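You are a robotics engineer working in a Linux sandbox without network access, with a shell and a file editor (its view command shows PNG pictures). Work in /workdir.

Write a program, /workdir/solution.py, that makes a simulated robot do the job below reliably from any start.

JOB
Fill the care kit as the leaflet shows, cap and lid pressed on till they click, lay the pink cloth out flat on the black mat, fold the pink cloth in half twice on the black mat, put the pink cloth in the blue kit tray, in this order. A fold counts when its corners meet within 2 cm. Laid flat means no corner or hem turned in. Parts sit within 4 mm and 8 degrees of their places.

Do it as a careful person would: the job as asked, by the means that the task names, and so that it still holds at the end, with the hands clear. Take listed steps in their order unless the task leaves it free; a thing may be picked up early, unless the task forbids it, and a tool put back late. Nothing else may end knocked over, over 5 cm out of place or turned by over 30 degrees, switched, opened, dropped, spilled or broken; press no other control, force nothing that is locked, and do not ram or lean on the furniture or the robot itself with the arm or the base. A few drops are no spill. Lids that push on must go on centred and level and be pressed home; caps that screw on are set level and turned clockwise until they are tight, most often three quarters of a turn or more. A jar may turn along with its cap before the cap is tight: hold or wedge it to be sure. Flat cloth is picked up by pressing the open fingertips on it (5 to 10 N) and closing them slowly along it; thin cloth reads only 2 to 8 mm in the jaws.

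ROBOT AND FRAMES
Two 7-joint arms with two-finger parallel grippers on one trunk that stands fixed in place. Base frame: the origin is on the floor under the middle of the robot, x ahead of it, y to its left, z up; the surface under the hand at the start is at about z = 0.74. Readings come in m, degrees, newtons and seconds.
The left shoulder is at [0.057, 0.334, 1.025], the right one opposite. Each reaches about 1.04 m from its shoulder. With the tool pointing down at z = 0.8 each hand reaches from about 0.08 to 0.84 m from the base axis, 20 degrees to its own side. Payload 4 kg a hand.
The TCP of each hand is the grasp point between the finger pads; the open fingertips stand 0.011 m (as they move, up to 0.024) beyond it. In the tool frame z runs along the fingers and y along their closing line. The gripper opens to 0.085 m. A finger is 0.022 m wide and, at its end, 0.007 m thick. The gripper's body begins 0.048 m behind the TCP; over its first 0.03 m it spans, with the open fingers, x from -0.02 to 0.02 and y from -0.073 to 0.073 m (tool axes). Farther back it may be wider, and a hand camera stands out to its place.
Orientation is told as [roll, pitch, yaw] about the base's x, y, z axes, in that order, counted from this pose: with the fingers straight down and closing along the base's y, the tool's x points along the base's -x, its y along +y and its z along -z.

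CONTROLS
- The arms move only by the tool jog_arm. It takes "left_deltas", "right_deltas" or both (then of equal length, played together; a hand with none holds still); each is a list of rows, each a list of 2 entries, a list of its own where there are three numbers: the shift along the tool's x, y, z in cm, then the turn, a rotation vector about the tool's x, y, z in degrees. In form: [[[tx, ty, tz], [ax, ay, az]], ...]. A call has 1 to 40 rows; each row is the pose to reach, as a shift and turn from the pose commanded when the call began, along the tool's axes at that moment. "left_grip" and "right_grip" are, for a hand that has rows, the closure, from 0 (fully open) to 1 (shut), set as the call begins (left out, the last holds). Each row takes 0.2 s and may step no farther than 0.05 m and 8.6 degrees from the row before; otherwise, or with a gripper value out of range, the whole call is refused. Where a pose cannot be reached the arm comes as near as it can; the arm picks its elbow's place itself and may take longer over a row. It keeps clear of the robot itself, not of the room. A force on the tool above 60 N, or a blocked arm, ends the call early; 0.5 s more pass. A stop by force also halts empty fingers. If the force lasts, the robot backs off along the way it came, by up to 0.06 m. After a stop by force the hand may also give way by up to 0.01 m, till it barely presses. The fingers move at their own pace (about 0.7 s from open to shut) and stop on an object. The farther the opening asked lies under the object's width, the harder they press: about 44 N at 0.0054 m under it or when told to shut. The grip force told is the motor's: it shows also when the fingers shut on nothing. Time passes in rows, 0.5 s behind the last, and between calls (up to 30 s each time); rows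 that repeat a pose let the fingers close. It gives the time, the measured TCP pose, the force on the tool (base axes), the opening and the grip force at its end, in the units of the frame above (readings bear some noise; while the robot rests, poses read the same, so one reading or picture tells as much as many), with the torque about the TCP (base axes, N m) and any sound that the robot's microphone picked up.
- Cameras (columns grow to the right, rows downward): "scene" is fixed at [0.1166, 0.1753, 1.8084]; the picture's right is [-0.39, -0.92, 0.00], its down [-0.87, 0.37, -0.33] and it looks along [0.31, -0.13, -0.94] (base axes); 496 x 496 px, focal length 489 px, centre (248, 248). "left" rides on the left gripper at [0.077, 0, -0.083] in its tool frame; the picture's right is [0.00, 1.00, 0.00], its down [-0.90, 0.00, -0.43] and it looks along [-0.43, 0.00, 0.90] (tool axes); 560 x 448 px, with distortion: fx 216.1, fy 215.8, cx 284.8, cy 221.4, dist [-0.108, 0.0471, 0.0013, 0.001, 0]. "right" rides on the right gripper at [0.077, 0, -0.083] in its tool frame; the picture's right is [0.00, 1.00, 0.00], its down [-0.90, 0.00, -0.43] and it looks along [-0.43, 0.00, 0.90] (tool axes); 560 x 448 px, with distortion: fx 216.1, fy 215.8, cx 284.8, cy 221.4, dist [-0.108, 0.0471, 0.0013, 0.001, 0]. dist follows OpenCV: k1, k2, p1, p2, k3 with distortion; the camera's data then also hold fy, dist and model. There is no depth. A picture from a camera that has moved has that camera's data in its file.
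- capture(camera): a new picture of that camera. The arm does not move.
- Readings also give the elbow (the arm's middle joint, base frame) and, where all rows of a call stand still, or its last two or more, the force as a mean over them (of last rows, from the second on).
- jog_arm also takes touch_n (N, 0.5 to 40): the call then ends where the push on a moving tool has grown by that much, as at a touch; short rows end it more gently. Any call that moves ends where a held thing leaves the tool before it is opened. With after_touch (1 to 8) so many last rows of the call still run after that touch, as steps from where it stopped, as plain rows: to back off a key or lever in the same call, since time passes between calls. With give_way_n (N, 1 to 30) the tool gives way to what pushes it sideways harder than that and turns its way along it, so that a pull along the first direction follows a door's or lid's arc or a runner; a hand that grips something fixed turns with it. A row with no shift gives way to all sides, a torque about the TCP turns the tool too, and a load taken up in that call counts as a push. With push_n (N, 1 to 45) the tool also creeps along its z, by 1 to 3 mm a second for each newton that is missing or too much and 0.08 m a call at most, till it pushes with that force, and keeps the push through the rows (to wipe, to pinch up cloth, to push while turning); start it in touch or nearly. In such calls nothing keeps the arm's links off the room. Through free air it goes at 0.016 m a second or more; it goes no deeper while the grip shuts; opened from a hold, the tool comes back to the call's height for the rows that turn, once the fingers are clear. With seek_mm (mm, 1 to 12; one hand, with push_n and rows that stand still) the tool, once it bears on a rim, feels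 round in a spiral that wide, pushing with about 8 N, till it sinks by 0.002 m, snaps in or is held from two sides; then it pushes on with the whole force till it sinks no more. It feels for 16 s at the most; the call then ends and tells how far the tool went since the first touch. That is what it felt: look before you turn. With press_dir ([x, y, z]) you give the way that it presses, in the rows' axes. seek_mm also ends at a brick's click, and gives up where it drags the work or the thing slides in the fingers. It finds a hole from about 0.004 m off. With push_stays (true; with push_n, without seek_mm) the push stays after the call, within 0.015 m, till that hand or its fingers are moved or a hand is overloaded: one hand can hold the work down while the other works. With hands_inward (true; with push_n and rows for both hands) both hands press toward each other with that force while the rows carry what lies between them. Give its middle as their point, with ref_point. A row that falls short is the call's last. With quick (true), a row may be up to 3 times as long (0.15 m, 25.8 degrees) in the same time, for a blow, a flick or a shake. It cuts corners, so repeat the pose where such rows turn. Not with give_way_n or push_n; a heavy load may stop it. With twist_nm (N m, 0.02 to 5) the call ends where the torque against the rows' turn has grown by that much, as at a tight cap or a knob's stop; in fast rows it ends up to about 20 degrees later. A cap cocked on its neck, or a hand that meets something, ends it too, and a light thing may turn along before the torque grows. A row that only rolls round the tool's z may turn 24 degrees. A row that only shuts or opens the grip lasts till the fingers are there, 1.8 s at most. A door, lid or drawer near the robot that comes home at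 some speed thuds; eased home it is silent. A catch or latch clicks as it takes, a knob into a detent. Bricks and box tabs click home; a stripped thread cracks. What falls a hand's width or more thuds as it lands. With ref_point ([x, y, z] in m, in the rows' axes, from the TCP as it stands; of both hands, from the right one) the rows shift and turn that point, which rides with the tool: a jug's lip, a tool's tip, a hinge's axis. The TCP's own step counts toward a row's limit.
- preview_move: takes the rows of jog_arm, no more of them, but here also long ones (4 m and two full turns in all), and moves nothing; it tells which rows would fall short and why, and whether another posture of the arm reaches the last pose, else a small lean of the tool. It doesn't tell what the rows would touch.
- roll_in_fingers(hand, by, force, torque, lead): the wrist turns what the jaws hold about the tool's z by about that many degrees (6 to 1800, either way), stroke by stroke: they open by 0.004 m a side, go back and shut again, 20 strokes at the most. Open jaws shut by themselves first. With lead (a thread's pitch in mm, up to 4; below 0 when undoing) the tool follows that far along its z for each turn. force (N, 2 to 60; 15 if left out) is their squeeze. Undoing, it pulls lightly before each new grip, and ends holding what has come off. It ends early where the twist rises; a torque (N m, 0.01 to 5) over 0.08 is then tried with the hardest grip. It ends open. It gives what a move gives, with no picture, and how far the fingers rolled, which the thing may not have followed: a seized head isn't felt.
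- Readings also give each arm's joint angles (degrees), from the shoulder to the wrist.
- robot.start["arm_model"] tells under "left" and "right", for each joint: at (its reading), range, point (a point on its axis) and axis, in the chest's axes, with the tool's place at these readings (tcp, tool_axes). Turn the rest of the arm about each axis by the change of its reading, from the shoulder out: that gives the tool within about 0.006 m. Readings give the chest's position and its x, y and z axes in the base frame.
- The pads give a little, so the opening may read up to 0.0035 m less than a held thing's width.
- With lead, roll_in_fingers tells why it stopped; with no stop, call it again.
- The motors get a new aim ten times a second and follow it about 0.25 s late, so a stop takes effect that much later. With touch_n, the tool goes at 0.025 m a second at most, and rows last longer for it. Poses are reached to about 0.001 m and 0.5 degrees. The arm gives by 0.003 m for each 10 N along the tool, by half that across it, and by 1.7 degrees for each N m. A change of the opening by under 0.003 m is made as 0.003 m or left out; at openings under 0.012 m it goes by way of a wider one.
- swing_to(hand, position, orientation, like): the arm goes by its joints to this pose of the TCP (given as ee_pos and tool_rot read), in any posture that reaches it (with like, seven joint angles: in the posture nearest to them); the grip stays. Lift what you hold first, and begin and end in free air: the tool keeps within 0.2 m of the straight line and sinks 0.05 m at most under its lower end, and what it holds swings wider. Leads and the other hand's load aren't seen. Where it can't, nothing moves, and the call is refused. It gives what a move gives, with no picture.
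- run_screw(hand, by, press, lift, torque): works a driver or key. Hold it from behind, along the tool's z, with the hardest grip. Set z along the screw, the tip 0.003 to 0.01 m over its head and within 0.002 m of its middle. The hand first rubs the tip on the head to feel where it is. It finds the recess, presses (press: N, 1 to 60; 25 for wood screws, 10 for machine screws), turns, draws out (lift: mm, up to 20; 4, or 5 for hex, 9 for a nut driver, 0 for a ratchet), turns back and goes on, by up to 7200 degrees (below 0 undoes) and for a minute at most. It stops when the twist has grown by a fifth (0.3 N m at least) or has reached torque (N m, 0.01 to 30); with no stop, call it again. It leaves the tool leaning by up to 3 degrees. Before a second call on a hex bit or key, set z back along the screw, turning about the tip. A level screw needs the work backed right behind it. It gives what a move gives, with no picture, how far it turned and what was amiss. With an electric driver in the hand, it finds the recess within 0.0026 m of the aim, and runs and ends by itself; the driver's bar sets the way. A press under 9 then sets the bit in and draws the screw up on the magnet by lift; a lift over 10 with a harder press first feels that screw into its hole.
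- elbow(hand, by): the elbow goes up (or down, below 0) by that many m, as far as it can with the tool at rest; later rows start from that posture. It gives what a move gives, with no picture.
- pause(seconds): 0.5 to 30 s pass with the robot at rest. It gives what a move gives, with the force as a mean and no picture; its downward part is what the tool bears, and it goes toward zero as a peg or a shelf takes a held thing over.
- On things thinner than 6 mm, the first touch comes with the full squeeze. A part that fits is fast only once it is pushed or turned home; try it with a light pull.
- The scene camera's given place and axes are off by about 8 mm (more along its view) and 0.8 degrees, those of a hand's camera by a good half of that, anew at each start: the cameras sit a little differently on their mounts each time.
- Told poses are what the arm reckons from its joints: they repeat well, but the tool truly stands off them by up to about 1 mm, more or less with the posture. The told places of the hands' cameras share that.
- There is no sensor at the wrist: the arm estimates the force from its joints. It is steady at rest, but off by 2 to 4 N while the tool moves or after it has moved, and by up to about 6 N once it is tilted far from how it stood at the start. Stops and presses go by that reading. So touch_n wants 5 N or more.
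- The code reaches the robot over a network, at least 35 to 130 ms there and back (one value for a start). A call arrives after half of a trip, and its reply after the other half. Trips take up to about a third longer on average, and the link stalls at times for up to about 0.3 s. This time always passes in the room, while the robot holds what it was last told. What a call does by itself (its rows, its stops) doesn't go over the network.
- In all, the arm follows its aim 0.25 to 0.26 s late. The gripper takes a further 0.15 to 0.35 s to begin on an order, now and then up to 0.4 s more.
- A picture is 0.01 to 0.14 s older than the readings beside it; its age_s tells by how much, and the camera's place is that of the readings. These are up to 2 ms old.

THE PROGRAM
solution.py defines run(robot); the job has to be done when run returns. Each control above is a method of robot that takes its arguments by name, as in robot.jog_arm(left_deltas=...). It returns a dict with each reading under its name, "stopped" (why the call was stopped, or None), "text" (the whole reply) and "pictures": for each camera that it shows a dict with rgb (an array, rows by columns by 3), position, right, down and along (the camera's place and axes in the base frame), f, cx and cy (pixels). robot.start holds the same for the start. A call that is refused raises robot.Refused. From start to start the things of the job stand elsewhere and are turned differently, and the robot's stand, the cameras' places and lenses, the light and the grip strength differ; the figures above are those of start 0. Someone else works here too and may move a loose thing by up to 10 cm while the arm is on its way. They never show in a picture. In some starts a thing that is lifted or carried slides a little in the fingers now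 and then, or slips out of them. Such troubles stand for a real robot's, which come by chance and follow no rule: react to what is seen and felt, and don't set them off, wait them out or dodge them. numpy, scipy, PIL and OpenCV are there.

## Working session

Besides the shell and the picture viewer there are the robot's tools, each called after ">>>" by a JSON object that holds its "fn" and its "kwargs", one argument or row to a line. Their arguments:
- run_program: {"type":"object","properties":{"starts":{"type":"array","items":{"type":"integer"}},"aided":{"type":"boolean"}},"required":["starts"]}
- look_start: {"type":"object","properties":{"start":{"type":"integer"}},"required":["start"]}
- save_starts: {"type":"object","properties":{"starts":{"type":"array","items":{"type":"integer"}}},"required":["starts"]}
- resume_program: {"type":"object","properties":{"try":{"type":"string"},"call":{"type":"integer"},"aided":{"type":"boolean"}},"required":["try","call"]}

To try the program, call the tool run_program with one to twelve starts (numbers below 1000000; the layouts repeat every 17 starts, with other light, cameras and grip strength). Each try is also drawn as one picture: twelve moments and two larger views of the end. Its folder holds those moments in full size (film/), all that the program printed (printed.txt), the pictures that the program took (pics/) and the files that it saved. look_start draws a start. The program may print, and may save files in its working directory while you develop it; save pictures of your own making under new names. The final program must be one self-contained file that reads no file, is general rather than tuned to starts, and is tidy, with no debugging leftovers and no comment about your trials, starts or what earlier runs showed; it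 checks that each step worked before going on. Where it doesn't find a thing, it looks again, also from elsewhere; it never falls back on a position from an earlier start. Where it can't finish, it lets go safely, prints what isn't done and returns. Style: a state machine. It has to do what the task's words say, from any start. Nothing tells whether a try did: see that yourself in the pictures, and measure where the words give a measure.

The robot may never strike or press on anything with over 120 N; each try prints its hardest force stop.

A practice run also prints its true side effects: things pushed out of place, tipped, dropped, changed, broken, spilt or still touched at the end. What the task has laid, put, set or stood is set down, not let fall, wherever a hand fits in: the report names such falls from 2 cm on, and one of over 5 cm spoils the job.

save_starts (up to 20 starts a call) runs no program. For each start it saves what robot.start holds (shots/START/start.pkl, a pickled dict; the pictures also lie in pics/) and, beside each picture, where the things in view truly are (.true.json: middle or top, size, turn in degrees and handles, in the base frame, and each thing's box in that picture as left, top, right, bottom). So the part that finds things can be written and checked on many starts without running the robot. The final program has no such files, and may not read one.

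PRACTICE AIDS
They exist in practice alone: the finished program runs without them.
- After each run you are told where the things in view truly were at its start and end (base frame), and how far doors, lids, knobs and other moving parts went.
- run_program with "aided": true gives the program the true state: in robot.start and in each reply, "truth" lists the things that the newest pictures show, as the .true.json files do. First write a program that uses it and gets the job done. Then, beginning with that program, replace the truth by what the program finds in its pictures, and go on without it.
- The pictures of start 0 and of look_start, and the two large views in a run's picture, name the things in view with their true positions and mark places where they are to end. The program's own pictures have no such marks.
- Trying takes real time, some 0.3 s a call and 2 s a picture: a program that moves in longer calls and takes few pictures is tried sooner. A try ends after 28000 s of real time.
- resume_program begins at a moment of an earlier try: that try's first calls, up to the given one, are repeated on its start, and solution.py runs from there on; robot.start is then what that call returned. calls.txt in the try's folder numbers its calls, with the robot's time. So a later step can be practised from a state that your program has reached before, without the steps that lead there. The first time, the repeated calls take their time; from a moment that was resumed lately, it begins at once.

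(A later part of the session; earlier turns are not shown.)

```bash
cd /workdir && ls && wc -l src/*.py dev/spy.py dev/e30.py dev/nokit.py && cat dev/mk.sh dev/st.sh dev/e30.py dev/nokit.py && cat src/00_head.py src/10_hands.py
```

```text
__pycache__
dev
pics
runs
shots
solution.py
src
start0
v
   89 src/00_head.py
  185 src/10_hands.py
  161 src/20_view.py
  182 src/30_kitsee.py
  229 src/40_cloth.py
  238 src/50_job.py
  220 src/60_clothmoves.py
  215 src/61_clothjob.py
   10 src/90_run.py
  115 dev/spy.py
    9 dev/e30.py
    9 dev/nokit.py
 1662 total
#!/bin/bash
# mk.sh [extra dev files]: build solution.py with the development wrapper
cd /workdir; cat src/*.py dev/spy.py "$@" > solution.py; python3 -m py_compile solution.py
#!/bin/bash
cd /workdir; date +%T; for d in $(ls -d runs/$1* | sort -V); do echo $(basename $d) $(grep -h -E 'STORY|Not done|Interrupted' $d/log.txt | cut -c1-${2:-260}); done
_inspect0 = ClothJob.inspect
def _inspect(self):
    folds = self.folds; state = _inspect0(self)
    if folds and not self.folds: _note('REJECTED'); return self.fold_twice if folds == 1 else self.stow
    return state
ClothJob.inspect = _inspect
_hs = hem_shift
def hem_shift(view, points, outward):
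    cv2.imwrite(f'hem_{SPY.n:03d}.png', view.rgb[..., ::-1]); return _hs(view, points, outward)


def _run(robot):
    hands = Hands(robot); kit = SPY.job = KitJob(hands)
    for hand in ('left', 'right'): hands.swing(hand, REST[hand])
    kit.tray = Place(at(SPY.T('tray')['centre'], TABLE))
    for n in KIT_ORDER: kit.seated[n] = kit.tray.local(kit.seat_of(n))
    try: ClothJob(hands, kit.tray, kit.standing()).run()
    except GiveUp as reason: print('Not done:', reason)
"""Fills the care kit, then lays the pink cloth flat, folds it twice and puts it in the tray.

The job is a state machine (class Job). Every state looks before it acts and looks again
afterwards; what it sees decides which state comes next. Lengths are in m, angles in degrees.
"""
import itertools
import math
from dataclasses import dataclass, replace
from functools import cached_property

import cv2
import numpy as np
from scipy.ndimage import distance_transform_edt, gaussian_filter1d, map_coordinates
from scipy.optimize import least_squares
from scipy.spatial.transform import Rotation

TABLE = 0.74
UP = np.array([0.0, 0.0, 1.0])
SHOULDER = {'left': np.array([0.06, 0.33, 1.025]), 'right': np.array([0.06, -0.33, 1.025])}
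CAMERA_ON_TOOL = np.array([0.077, 0.0, -0.083])
FULL_OPENING = 0.085


# ---------------------------------------------------------------------------- geometry

def norm(v):
    return np.linalg.norm(v, axis=-1)


def unit(v):
    return v / norm(v)[..., None]


def bearing(v):
    return math.degrees(math.atan2(v[1], v[0]))


def towards(angle):
    return np.array([math.cos(math.radians(angle)), math.sin(math.radians(angle)), 0.0])


def wrap(angle):
    return (angle + 180) % 360 - 180


def at(point, z):
    return np.array([point[0], point[1], z], float)


def spin(angle):
    c, s, _ = towards(angle)
    return np.array([[c, -s, 0], [s, c, 0], [0, 0, 1]])


def ring(count):
    """Level unit vectors all the way round."""
    return np.array([towards(360 * k / count) for k in range(count)])


def grid(half, step):
    """Level offsets that cover a square, row by row."""
    ticks = np.arange(-half, half + step / 2, step)
    return np.stack(np.meshgrid(ticks, ticks, [0.0], indexing='ij'), -1).reshape(-1, 3)


def square(values):
    """Values that belong to a grid, as an image."""
    return values.reshape(2 * (math.isqrt(len(values)),) + values.shape[1:])


def ramp(value, zero, one):
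    """0 at zero, 1 at one, a straight line between them."""
    return np.clip((value - zero) / (one - zero), 0, 1)


@dataclass(frozen=True, eq=False)
class Place:
    """Where a flat thing lies and how it is turned."""
    origin: np.ndarray
    turn: float = 0.0

    def world(self, local):
        return self.origin + np.asarray(local) @ spin(self.turn).T

    def local(self, point):
        return (point - self.origin) @ spin(self.turn)

    def way(self, angle):
        return towards(self.turn + angle)


# ---------------------------------------------------------------------------- hands

SHORT = 'the hand fell short'


class Interrupted(Exception):
    """A move did not get where it should: something was in the way, or left the fingers."""


class GiveUp(Exception):
    """The job cannot be finished."""


def tip_length(opening):
    """How far the fingertips stand beyond the grasp point."""
    return 0.0245 - 0.0135 * (opening / FULL_OPENING) ** 3


def hand_pieces(opening):
    """Points all over each piece of the hand (fingers, body, wrist, camera), in the tool's axes."""
    gap, tip = opening / 2, tip_length(opening)
    boxes = [((-0.011, 0.011), (gap, gap + 0.008), (-0.016, tip)),
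             ((-0.012, 0.012), (gap, gap + 0.018), (-0.026, -0.012)),
             ((-0.020, 0.020), (gap * 0.8, gap + 0.032), (-0.048, -0.026)),
             ((-0.020, 0.020), (0, 0.073), (-0.080, -0.048)),
             ((-0.040, 0.040), (0, 0.060), (-0.200, -0.080)),
             ((0.040, 0.100), (0, 0.030), (-0.120, -0.066))]
    halves = [np.array(list(itertools.product(*(np.linspace(low, high, 2 + int((high - low) / 0.014))
                                                for low, high in box)))) for box in boxes]
    return [half * [1, side, 1] for half in halves for side in (1, -1)]


@dataclass(frozen=True, eq=False)
class Pose:
    """A hand's grasp point. Its camera stands out toward heading and the fingers close across that;
    pitch leans the fingers toward the heading, roll to the left of it."""
    point: np.ndarray
    heading: float = 0.0
    pitch: float = 0.0
    roll: float = 0.0

    @property
    def angles(self):
        return np.array([self.heading, self.pitch, self.roll])

    @property
    def axes(self):
        turn = Rotation.from_euler('xyz', [self.roll, -self.pitch, self.heading], degrees=True)
        return turn.as_matrix() * [1, -1, -1]

    @property
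    def tip(self):
        return self.point + self.axes[:, 2] * tip_length(0)

    def shifted(self, shift):
        return replace(self, point=self.point + shift)

    def at_least(self, z):
        return self.shifted(UP * max(0, z - self.point[2]))

    def holding(self, on_tool, point):
        """The same attitude, with the point on_tool (in the tool's axes) at point."""
        return replace(self, point=point - self.axes @ on_tool)

    def blend(self, other, share):
        return Pose(self.point + (other.point - self.point) * share,
                    *(self.angles + (other.angles - self.angles) * share))


def azimuth(hand, point):
    return bearing(point - SHOULDER[hand])


def reachable(hand, pose):
    wrist = norm(pose.point - 0.31 * pose.axes[:, 2] - SHOULDER[hand])
    return 0.28 < wrist < 0.712 and abs(pose.heading - azimuth(hand, pose.point)) <= 135


LEANS = sorted(itertools.product(range(-60, 61, 3), repeat=2), key=lambda lean: math.hypot(*lean))


def reaching(hand, on_tool, point, heading, pitch=0.0):
    """The pose that has on_tool at point and leans no more than the arm needs."""
    poses = (Pose(point, heading, pitch + p, r).holding(on_tool, point) for p, r in LEANS)
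    return next((pose for pose in poses if reachable(hand, pose)), Pose(point, heading, pitch).holding(on_tool, point))


class Hands:
    """Both arms, moved in base coordinates."""

    def __init__(self, robot):
        self.robot = robot
        self.reading = robot.start
        self.mounts = {hand: np.zeros(6) for hand in SHOULDER}
        self.pose = {hand: self.measured(hand) for hand in SHOULDER}  # as last commanded

    def measured(self, hand):
        point = np.array(self.reading[hand + '_ee_pos'], float)
        roll, pitch, yaw = self.reading[hand + '_tool_rot']
        ahead = azimuth(hand, point)
        return Pose(point, ahead + wrap(yaw + 180 - ahead), pitch, -roll)

    def track(self, hand, aim):
        """Keeps the commanded pose, and lets the readings slowly correct it."""
        now = self.measured(hand)
        close = norm(now.point - aim.point) < 0.002 and norm(now.angles - aim.angles) < 1.2
        self.pose[hand] = aim.blend(now, 0.2) if close else now

    def opening(self, hand):
        return self.reading[hand + '_gripper_width']

    def look(self, hand):
        picture = self.robot.capture(camera=hand)['pictures'][hand]
        return View(picture, self.measured(hand), self.opening(hand), self.mounts[hand])

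    def heard_click(self):
        return any(word in self.reading['text'].partition('heard')[2] for word in ('snap', 'click'))

    def play(self, paths, opening=None, **options):
        """Runs a list of poses for each hand, one a row. Returns why it stopped early, or None."""
        for first in range(0, len(next(iter(paths.values()))), 40):
            call = {}
            for hand, path in paths.items():
                now = self.pose[hand]
                call[hand + '_deltas'] = [[((pose.point - now.point) @ now.axes * 100).tolist(),
                                           Rotation.from_matrix(now.axes.T @ pose.axes).as_rotvec(degrees=True).tolist()]
                                          for pose in path[first:first + 40]]
                if opening is not None:
                    call[hand + '_grip'] = float(np.clip(1 - opening / FULL_OPENING, 0, 1))
            self.reading = self.robot.jog_arm(**call, **options)
            for hand, path in paths.items():
                aim = path[first:first + 40][-1]
                self.track(hand, aim)
                if self.reading['stopped'] or norm(self.pose[hand].point - aim.point) > 0.008 and 'push_n' not in options:
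                    return self.reading['stopped'] or SHORT
        return None

    def paths(self, ways, step):
        """Straight lines through each hand's waypoints, cut into rows that keep the hands in step."""
        ways = {hand: [self.pose[hand]] + (way if isinstance(way, list) else [way]) for hand, way in ways.items()}
        paths = {hand: [] for hand in ways}
        for k in range(1, len(next(iter(ways.values())))):
            rows = max(math.ceil(max(norm(way[k].point - way[k - 1].point) / step,
                                     norm(way[k].angles - way[k - 1].angles) / 7.2, 0.01)) for way in ways.values())
            for hand, way in ways.items():
                paths[hand] += [way[k - 1].blend(way[k], (row + 1) / rows) for row in range(rows)]
        return paths

    def move(self, step=0.04, opening=None, **ways):
        """Moves through free air; a hand is given a pose or a list of them."""
        paths = self.paths(ways, step)
        stopped = self.play({hand: path + path[-1:] for hand, path in paths.items()}, opening)
        if stopped == SHORT:  # after a press the arm's aim lies deeper than its readings
            stopped = self.play(self.paths({hand: path[-1] for hand, path in paths.items()}, step), opening)
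        if stopped:
            raise Interrupted(stopped)

    def feel(self, hand, pose, force=6):
        """Moves slowly toward pose; tells whether the hand met something on the way."""
        return bool(self.play(self.paths({hand: pose}, 0.004), touch_n=force))

    def press(self, hand, force, rows, opening=None, **options):
        """Presses straight down through the rows: a list of poses, or a number of rows to stand still for."""
        now = self.pose[hand]
        path = [now] * rows if isinstance(rows, int) else rows
        return self.play({hand: path}, opening, push_n=force, press_dir=(-UP @ now.axes).tolist(), **options)

    def bear_down(self, paths, opening=None):
        """Aims the hands at poses within the table, so that the arms' give sets the force on it."""
        self.play(paths, opening)
        if not self.reading['stopped']:
            self.pose.update({hand: path[-1] for hand, path in paths.items()})

    def set_opening(self, opening, *hands):
        self.play({hand: [self.pose[hand]] for hand in hands}, opening)

    def swing(self, hand, pose):
        """Goes to pose by the joints, elbow up and the wrist in the middle of its range."""
        sign, ahead = (1 if hand == 'right' else -1), azimuth(hand, pose.point)
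        self.reading = self.robot.swing_to(
            hand=hand, position=pose.point.tolist(), orientation=[-pose.roll, pose.pitch, wrap(pose.heading + 180)],
            like=[sign * ahead, 0, 0, 105, 0, 55, sign * (pose.heading - ahead)])
        self.track(hand, pose)
```

```bash
cd /workdir && cat src/60_clothmoves.py src/61_clothjob.py
```

```text
@dataclass(frozen=True)
class Grip:
    """A way to pinch cloth: the open fingertips press on it and gather a ridge as they close."""
    opening: float
    outside: float  # how far beyond the given point the outer finger starts
    roll: float  # lowers the outer finger to the mat while the inner one stands on the cloth
    follow: float  # 0.5 keeps the inner finger in its place while they close, 0 their middle


RIDGE = Grip(0.042, 0.021, 0.0, 0.0)  # astride a line to fold along
HEM = Grip(0.044, 0.003, 0.5, 0.5)
FOLDED_EDGE = Grip(0.048, 0.005, 4.5, 0.5)
FINGERTIPS = np.array([0, 0, tip_length(0)])


@dataclass(frozen=True, eq=False)
class Hold:
    """A pinch: the open hand's pose on the cloth, and the way from its outer finger to its inner one."""
    pose: Pose
    inward: np.ndarray
    grip: Grip
    cost: float = 0.0
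    turn: float = 0.0  # what the hand has to turn by to line the held hem up

    def closed_to(self, opening, z):
        """The pose for this opening, with the fingertips at height z."""
        pose, grip = self.pose, self.grip
        spot = pose.point + pose.axes[:, 2] * tip_length(grip.opening) + self.inward * (grip.opening - opening) * grip.follow
        roll = grip.roll * np.sign(self.inward @ towards(pose.heading + 90))
        return fingertips_on(at(spot, z), pose.heading, pose.pitch, roll, opening)


def astride(point, heading, pitch):
    """The hold that gathers a ridge along heading, with the fingertips' rear edge on point."""
    spot = at(point + towards(heading) * 0.011 * towards(pitch)[0], TABLE)
    return Hold(fingertips_on(spot, heading, pitch, 0, RIDGE.opening), towards(heading + 90), RIDGE)


def hands_apart(left, right):
    """Can both hands take these poses without meeting, or one of them being under the other arm?"""
    body = np.vstack(hand_pieces(HEM.opening))[::3]
    one, other = (pose.point + body @ pose.axes.T for pose in (left, right))
    return norm(one[:, None] - other).min() > 0.07 and all(
        norm(np.linspace(SHOULDER[hand], own.point, 20)[:, :2] - beside.point[:2]).min() > 0.14
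        for hand, own, beside in (('left', left, right), ('right', right, left)))


class ClothMoves(Machine):
    """What the hands can do with cloth. The left hand does the looking and the dragging."""

    def __init__(self, hands):
        super().__init__(hands)
        self.mat = self.room = self.shape = None

    def look_at_cloth(self, z=TABLE):
        """Looks at the mat, and from elsewhere if the cloth is not all in view there."""
        best = None
        for x, y in ((0, 0), (0.1, 0.12), (0.3, 0.1), (0, -0.3), (0.1, 0.3), (-0.15, 0)):
            beyond = max(0, x - 0.14)
            pose = lookout('left', self.mat.world([x - beyond, y, 0]), 0.42, pitch=8 + 120 * beyond)
            view = self.look_from('left', pose, FULL_OPENING)
            shape, whole = cloth_shape(view, self.mat.world([x, y, 0]), self.room, z)
            if shape and (whole or best is None or shape.area > best.area):
                best = shape
            if whole:
                break
        if best is None:
            raise GiveUp('the cloth is nowhere to be seen')
        self.shape = best
        return best

    def hover(self, hand, pose, opening):
        """Brings the hand over the cloth, a hand's width short of pose."""
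        now, above = self.hands.pose[hand], pose.shifted(UP * 0.02 - pose.axes[:, 2] * 0.05)
        high = reaching(hand, np.zeros(3), above.at_least(OVER_PARTS + 0.04).point, pose.heading, pose.pitch)
        self.hands.move(**{hand: [high if now.point[2] > OVER_PARTS else now, above]}, opening=opening)

    # ---- dragging

    def sliding_way(self, start, end):
        """Poses that take the left fingertips from start to end, or None."""
        points = np.linspace(at(start, TABLE), at(end, TABLE), 2 + int(norm(end - start) / 0.1))
        ahead, ways = azimuth('left', points.mean(0)), []
        for turn in (0, 45, -45, 90, -90):
            way = [self.room.touching('left', point, ahead + turn) for point in points]
            if all(way):
                ways.append((max(norm(pose.angles[1:]) for pose in way) + abs(turn) / 5, way))
                if ways[-1][0] < 20:
                    break
        return min(ways, key=lambda option: option[0])[1] if ways else None

    def slide(self, way):
        """Draws the cloth's top layer along with the shut left fingertips, through the given poses."""
        self.hover('left', way[0], 0.0)
        self.hands.move(left=[way[0].shifted(UP * 0.016), way[0].shifted(UP * 0.004)], step=0.012)
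        self.hands.press('left', 4, 3)
        sunk = self.hands.pose['left'].point - way[0].point
        self.hands.press('left', 4, self.hands.paths({'left': [pose.shifted(sunk) for pose in way[1:]]}, 0.01)['left'])
        self.hands.move(left=self.hands.pose['left'].shifted(UP * 0.04))

    # ---- pinching

    def holds_at(self, hand, point, inward, grip, slacks=(0,)):
        """The pinches that the hand can make at point, closing along inward or turned from it by one of the slacks."""
        for flip, slack in itertools.product((90, -90), slacks):
            closing = spin(slack) @ inward
            spot = at(point + closing * (grip.opening / 2 - grip.outside - 0.011 * abs(towards(slack)[1])), TABLE)
            ahead = azimuth(hand, spot)
            heading = ahead + wrap(bearing(closing) + flip - ahead)
            pose = self.room.touching(hand, spot, heading, grip.opening, level=True, most=45)
            if pose:
                yield Hold(pose, closing, grip, abs(slack) / 15 + (pose.pitch / 30) ** 2 + abs(heading - ahead) / 200)

    def best_hold(self, hand, point, inward, grip):
        return min(self.holds_at(hand, point, inward, grip), key=lambda hold: hold.cost, default=None)

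    def approach(self, holds):
        for hand, hold in holds.items():
            self.hover(hand, hold.pose, hold.grip.opening)

    def pinch(self, holds):
        """Presses the hovering fingertips down and closes them step by step. Tells whether all hands hold cloth."""
        def bear_down(opening, depths, shut=False):
            self.hands.bear_down({hand: [hold.closed_to(opening, levels[hand] - depth) for depth in depths]
                                  for hand, hold in holds.items()}, 0.0 if shut else opening)

        widest = max(hold.grip.opening for hold in holds.values())
        levels = dict.fromkeys(holds, TABLE)
        self.hands.move(**{hand: hold.closed_to(widest, TABLE + 0.016) for hand, hold in holds.items()})
        bear_down(widest, (-0.009, -0.003, 0.002, 0.005, 0.005))
        for hand, hold in holds.items():
            levels[hand] += self.hands.measured(hand).point[2] - hold.closed_to(widest, TABLE).point[2]
        for opening in np.arange(widest - 0.006, 0.0115, -0.006):
            bear_down(opening, [0.004])
        bear_down(0.004, [0.002] * 3, shut=True)
        bear_down(0.004, [-0.003] * 2, shut=True)
        return self.holding(*holds)

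    def holding(self, *hands):
        return all(self.hands.opening(hand) > 0.001 for hand in hands)

    def carry(self, stations, step):
        self.hands.move(**{hand: [station[hand] for station in stations] for hand in stations[0]}, step=step)

    def let_go(self, *hands, wipe=np.zeros(3)):
        """Opens the hands a little, strokes the cloth along wipe and lifts them off; the right one goes to rest."""
        poses = {hand: self.hands.pose[hand] for hand in hands}
        self.hands.play({hand: [pose] * 2 for hand, pose in poses.items()}, 0.03)
        for shift, step in ((wipe, 0.008), (wipe + UP * 0.055, 0.015)):
            self.hands.move(**{hand: pose.shifted(shift) for hand, pose in poses.items()}, step=step)
        if 'right' in hands:
            now = self.hands.pose['right']
            self.hands.move(right=[now.shifted([-0.03, -0.04, 0.09]), REST['right']])

    # ---- hanging it up and laying it down

    def trail(self, end, onward):
        """Lifts the ridge that both hands hold till the halves hang together, and lays them down behind it.

        The ridge travels onward and comes to rest across that way, with its middle at end.
        """
        def station(middle, height, share=1.0):
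            turn = share * wrap(2 * (bearing(poses['left'].tip - poses['right'].tip) - bearing(onward) - 90)) / -2
            return {hand: reaching(hand, FINGERTIPS, at(middle + spin(turn) @ (pose.tip - start) * 0.995, TABLE + height),
                                   pose.heading + turn, pose.pitch) for hand, pose in poses.items()}

        poses = dict(self.hands.pose)
        start = (poses['left'].tip + poses['right'].tip) / 2
        self.carry([station(start, 0.04, 0)], 0.012)
        self.carry([station(start, 0.165, 0), station(end - onward * 0.188, 0.165)], 0.02)
        self.carry([station(end - onward * back, height)
                    for back, height in ((0.168, 0.128), (0.098, 0.07), (0.025, 0.02), (0, 0.006))], 0.015)
        openings = {hand: self.hands.opening(hand) for hand in poses}
        self.let_go(*poses, wipe=onward * 0.025)
        return openings

    def corner_holds(self, hand, tip, way):
        """The pinches near a tip, on the hem that leads (way) to the other hand."""
        sign = 1 if hand == 'left' else -1
        spots = [azimuth(hand, self.mat.world([x, 0.1 * sign, 0])) for x in (-0.2, 0.12)]
        point, along, stray = self.shape.edge(tip, way, 0.04)
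        turn = wrap(-90 * sign - bearing(along))
        for hold in self.holds_at(hand, point, np.cross(UP, along) * way, HEM, (0, 15, -15)):
            if all(abs(hold.pose.heading + turn - spot) < 135 for spot in spots):
                yield replace(hold, turn=turn, cost=hold.cost + 6 * ramp(stray, 0.002, 0.008))

    def pair_holds(self, first, second):
        """Holds for both hands at two tips that follow each other counterclockwise, or None."""
        ends, pairs = [(first, 1), (second, -1)], []
        for left, right in (ends, ends[::-1]):
            if left[0].point[1] > right[0].point[1] - 0.05:
                pairs += itertools.product(self.corner_holds('left', *left), self.corner_holds('right', *right))
        for left, right in sorted(pairs, key=lambda pair: pair[0].cost + pair[1].cost):
            if hands_apart(left.pose, right.pose):
                return {'left': left, 'right': right}

    def shake_out(self, holds):
        """Lifts the cloth by a hem, pulls that taut and lays the cloth down away from the robot."""
        def station(middle, gap, share=1.0):
            across = towards(90 + (1 - share) * (bearing(left - right) - 90))
            return {hand: reaching(hand, FINGERTIPS, middle + side * gap / 2 * across,
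                                   holds[hand].pose.heading + share * holds[hand].turn)
                    for hand, side in (('left', 1), ('right', -1))}

        self.approach(holds)
        if not self.pinch(holds):
            return self.let_go(*holds)
        left, right = (self.hands.pose[hand].tip for hand in ('left', 'right'))
        gap, top = norm(left - right), self.mat.world([-0.1, -0.015, 0])
        self.carry([station(at((left + right) / 2 * (1 - share) + top * share, TABLE + z), gap, share)
                    for share, z in ((0, 0.04), (0.25, 0.15), (0.5, 0.23), (0.75, 0.3), (1, 0.32))], 0.035)
        self.hands.feel('left', self.hands.pose['left'].shifted(towards(90) * max(0.01, 0.29 - gap)), 5)
        if not self.holding(*holds):
            raise Interrupted('the cloth slipped')
        gap = norm(self.hands.pose['left'].tip - self.hands.pose['right'].tip) - 0.008
        self.carry([station(self.mat.world([x, -0.015, z]), gap)
                    for x, z in ((-0.2, 0.31), (-0.2, 0.26), (-0.08, 0.13), (0.05, 0.03), (0.085, 0.005))], 0.025)
        self.let_go(*holds, wipe=towards(0) * 0.035)


class ClothJob(ClothMoves):
    """Lays the cloth flat, folds it twice and puts it in the tray."""

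    def __init__(self, hands, tray, standing):
        super().__init__(hands)
        self.tray, self.standing = tray, standing
        self.folds = 0
        self.areas = []  # what the cloth covered at each look since it was last lifted
        self.dragged_to = []

    # ---- finding the mat and the cloth

    def begin(self):
        self.hands.move(right=[self.hands.pose['right'].at_least(OVER_PARTS + 0.05), REST['right']])
        return self.calibrate

    def find_mat(self):
        for spot in ((0.48, 0.2), (0.4, 0.05), (0.55, 0.35), (0.6, 0.1)):
            view = self.look_from('left', lookout('left', spot, 0.48, pitch=10))
            self.mat = spot_mat(view)
            if self.mat:
                return view
        raise GiveUp('the mat is nowhere to be seen')

    def calibrate(self):
        """Finds how the left camera sits on its hand, and what stands behind the mat."""
        self.count('calibrate', 3)
        views = [self.find_mat()]
        ahead = azimuth('left', self.mat.origin)
        for x, y, height, heading, pitch in ((0, 0, 0.26, ahead + 90, 0), (-0.03, 0, 0.26, ahead - 90, 0),
                                             (0, 0, 0.42, 0, 8), (0.08, -0.1, 0.42, 0, 25), (0.12, 0.15, 0.42, 0, 28)):
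            views.append(self.look_from('left', lookout('left', self.mat.world([x, y, 0]), height, heading, pitch)))
        self.mat, mount, share = align(MAT_OUTLINE, self.mat, views, self.hands.mounts['left'])
        if share < 0.6:
            return self.calibrate
        self.hands.mounts['left'] = mount
        self.room = Room(self.mat, views, self.tray, self.standing)
        return self.inspect

    def inspect(self):
        """Looks at the cloth and decides what it needs next."""
        self.count('look at the cloth', 60)
        shape = self.look_at_cloth(TABLE + 0.001 * 2 ** self.folds)
        on_mat = self.room.margin(shape.outline).min() > 0.002
        if self.folds == 2 and shape.is_rectangle(SIDE / 2, SIDE / 2):
            return self.stow
        if self.folds and shape.is_rectangle(SIDE / 2, SIDE):
            return self.fold_twice
        if self.folds:
            self.folds, self.areas = 0, []
        if shape.is_flat():
            return self.fold_once if on_mat and abs(shape.whole.turn) < 15 else self.centre
        self.areas.append(shape.area)
        stalled = len(self.areas) - 1 - np.argmax(np.array(self.areas) > max(self.areas) - 0.001)
        if stalled >= 6:
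            return self.lift_and_lay
        if shape.area < 0.052:
            return self.draw_out
        return self.centre if stalled == 3 else self.smooth

    # ---- laying it flat

    def drag(self, options):
        """Makes the cheapest drag that the hand has room for, of options (cost, start, end)."""
        def cost(option):
            return option[0] + 3 * sum(norm(option[1] - end) < 0.03 for end in self.dragged_to[-3:])

        for _, start, end in sorted(options, key=cost):
            way = self.sliding_way(start, end)
            if way:
                self.dragged_to.append(end)
                self.slide(way)
                return self.inspect
        return self.lift_and_lay

    def draw_out(self):
        """Draws a heap's most corner-like tip over the mat, so that the cloth trails out behind it."""
        shape, options = self.shape, []
        ends = self.mat.world(grid(0.18, 0.02))
        ends = ends[(ends[:, 0] < self.mat.origin[0] + 0.15) & (self.room.margin(ends) > 0.012)]
        for tip in shape.tips:
            way, length = unit(ends - tip.inside + 1e-9), norm(ends - tip.inside)
            outward = unit(unit(tip.point - shape.middle) - 0.5 * tip.inward)
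            middles = shape.middle + way * np.maximum(length - 0.1, 0)[:, None]
            cost = (min(tip.flaw, 5) + 5 * (1 - way @ outward) + 4 * ramp(length, 0.14, 0.0)
                    + 25 * norm(middles - self.mat.world([-0.01, -0.02, 0])))
            options.append((cost.min(), tip.inside, ends[cost.argmin()]))
        return self.drag(options)

    def corner_drags(self, unrolling):
        """Outward drags of the corners, rated by where they leave the cloth and by how much they unroll of it.

        What is turned under sticks to the mat, so it rolls out as the rest is drawn away from it.
        """
        shape, options = self.shape, []
        rim, gaps = shape.shortfalls()
        missing = norm(gaps)
        slants, lengths = np.array(list(itertools.product(range(-40, 41, 10), np.arange(0.03, 0.25, 0.015)))).T
        for tip in shape.tips:
            ends = tip.inside - lengths[:, None] * np.array([spin(slant) @ tip.inward for slant in slants])
            moved, turns = shape.dragged(tip.inside, ends, rim)
            outline, _ = shape.dragged(tip.inside, ends, shape.outline[::20])
            rolled = 0.4 * ((moved - rim) * unit(gaps + 1e-9)).sum(-1)
            rolled = np.minimum(rolled, np.maximum(rolled, 0) * ramp(missing, 0.02, 0.04))
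            left = np.maximum(missing + rolled, -0.01) * (missing > 0.009)
            cost = (unrolling * (1000 * left.mean(1) + 500 * left.max(1))
                    + 300 * np.maximum(0.03 - self.room.margin(moved), 0).mean(1)
                    + 300 * (~self.room.on_table(outline, 0) | (self.room.gap(outline) < 0.005)).mean(1)
                    + 0.15 * np.abs(wrap(4 * (shape.whole.turn + turns)) / 4)
                    + 2 * np.clip(tip.flaw - 1.5, 0, 6) + (slants / 35) ** 2)
            cost[~self.room.on_table(ends, 0.018)] = math.inf
            options += [(cost[k], tip.inside, ends[k]) for k in np.argsort(cost)[:6] if cost[k] < math.inf]
        return options

    def smooth(self):
        return self.drag(self.corner_drags(unrolling=True))

    def centre(self):
        return self.drag(self.corner_drags(unrolling=False))

    def lift_and_lay(self):
        """What dragging does not undo falls open when the cloth hangs by two neighbouring corners."""
        self.count('lift the cloth', 8)
        shape, plans, self.areas = self.shape, [], []
        for first, second in itertools.permutations([tip for tip in shape.tips if tip.angle < 130], 2):
            beyond = shape.share_beyond(first.point, second.point)
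            if 0.17 < norm(second.point - first.point) < 0.32 and beyond < 0.3:
                holds = self.pair_holds(first, second)
                if holds:
                    plans.append((min(first.flaw, 5) + min(second.flaw, 5) + 10 * beyond
                                  + sum(hold.cost for hold in holds.values()) / 3, holds))
        if not plans:
            return self.draw_out
        self.shake_out(min(plans, key=lambda plan: plan[0])[1])
        return self.inspect

    # ---- folding it

    def fold_once(self):
        """Both hands lift the cloth by the ends of its middle line. The far half, a trifle longer, ends up below."""
        near_right, far_right, far_left, near_left = self.shape.corners()
        left, right = (near_left + far_left) / 2, (near_right + far_right) / 2
        across = unit(left - right)
        onward = np.cross(across, UP)
        holds = {'left': self.best_hold('left', left - across * INSET1 - onward * LONGER / 2, onward, RIDGE),
                 'right': self.best_hold('right', right + across * INSET1 - onward * LONGER / 2, onward, RIDGE)}
        if not all(holds.values()):
            return self.centre
        self.approach(holds)
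        if self.pinch(holds):
            self.folds = 1
            self.trail(self.mat.world([0.035, -0.02, 0]), self.mat.way(0))
        else:
            self.let_go(*holds)
        return self.inspect

    def fold_twice(self):
        """Lifts the strip by its middle line too. Fingertips only draw the layer that they stand on, so the right
        hand leans back and stands on the lower layer's hem, where that shows from under the upper one."""
        near_right, far_right, far_left, near_left = self.shape.corners()
        along = unit(near_left + far_left - near_right - far_right)
        back = np.cross(along, UP)
        hem, spine = self.shape.hem(-back, (near_right + near_left) / 2), self.shape.hem(back, (far_right + far_left) / 2)
        holds = {'left': astride(spine - back * 0.025, bearing(back), 0), 'right': astride(hem, bearing(back), 25)}
        self.approach(holds)
        shift = hem_shift(self.hands.look('right'), hem + np.linspace(-0.025, 0.025, 11)[:, None] * along, -back)
        holds['right'] = astride(hem + back * (0.003 - (shift or 0)), bearing(back), 25)
        self.pinch(holds)
        self.folds = 2
        self.trail(self.mat.world([-0.03, -0.12, 0]), self.mat.way(-90))
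        return self.inspect

    # ---- putting it in the tray

    def stow(self):
        """Draws the folded cloth by its last fold over the tray's rim, so that its layers never hang free."""
        near_right, far_right, *_ = self.shape.corners()
        inward = np.cross(UP, unit(far_right - near_right))
        end = self.tray.world(COMPARTMENT + [0, -0.045, 0])
        holds = {'right': self.best_hold('right', self.shape.hem(-inward, (near_right + far_right) / 2), inward, FOLDED_EDGE)}
        self.hands.move(left=REST['left'])
        self.approach(holds)
        self.pinch(holds)
        start, heading = self.hands.pose['right'].tip, holds['right'].pose.heading
        way = [at(start - inward * 0.02, TABLE + 0.025), end + [0, 0.19, 0.045], end + [0, 0.03, 0.045], end + UP * 0.018]
        self.hands.move(right=[reaching('right', FINGERTIPS, point, heading) for point in way], step=0.015)
        self.let_go('right')
        return self.check_stowed

    def check_stowed(self):
        spot = self.tray.world(COMPARTMENT)
        view = self.look_from('left', lookout('left', spot + [0, 0.05, 0], 0.36, pitch=8), FULL_OPENING)
        cloth_shape(view, spot, self.room, TABLE + 0.01)

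    def recover(self):
        """Trails what is still held down onto the mat, lets go and clears the hands away."""
        poses = dict(self.hands.pose)
        held = [hand for hand in poses if 0.0003 < self.hands.opening(hand) < 0.012 and poses[hand].tip[2] > TABLE + 0.05]
        if held:
            middle = np.mean([poses[hand].tip for hand in held], 0)
            for x, sink in ((-0.1, 0), (0.05, middle[2] - TABLE - 0.012)):
                shift = [self.mat.origin[0] + x - middle[0], 0, 0]
                self.hands.move(**{hand: reaching(hand, FINGERTIPS, poses[hand].tip + shift - UP * sink, poses[hand].heading)
                                   for hand in held}, step=0.025)
        self.hands.set_opening(0.04, 'left', 'right')
        for hand in ('left', 'right'):
            self.hands.move(**{hand: self.hands.pose[hand].at_least(OVER_PARTS + 0.05)})
        self.hands.move(right=REST['right'])
        return self.inspect


INSET1 = 0.014
LONGER = 0.008
```

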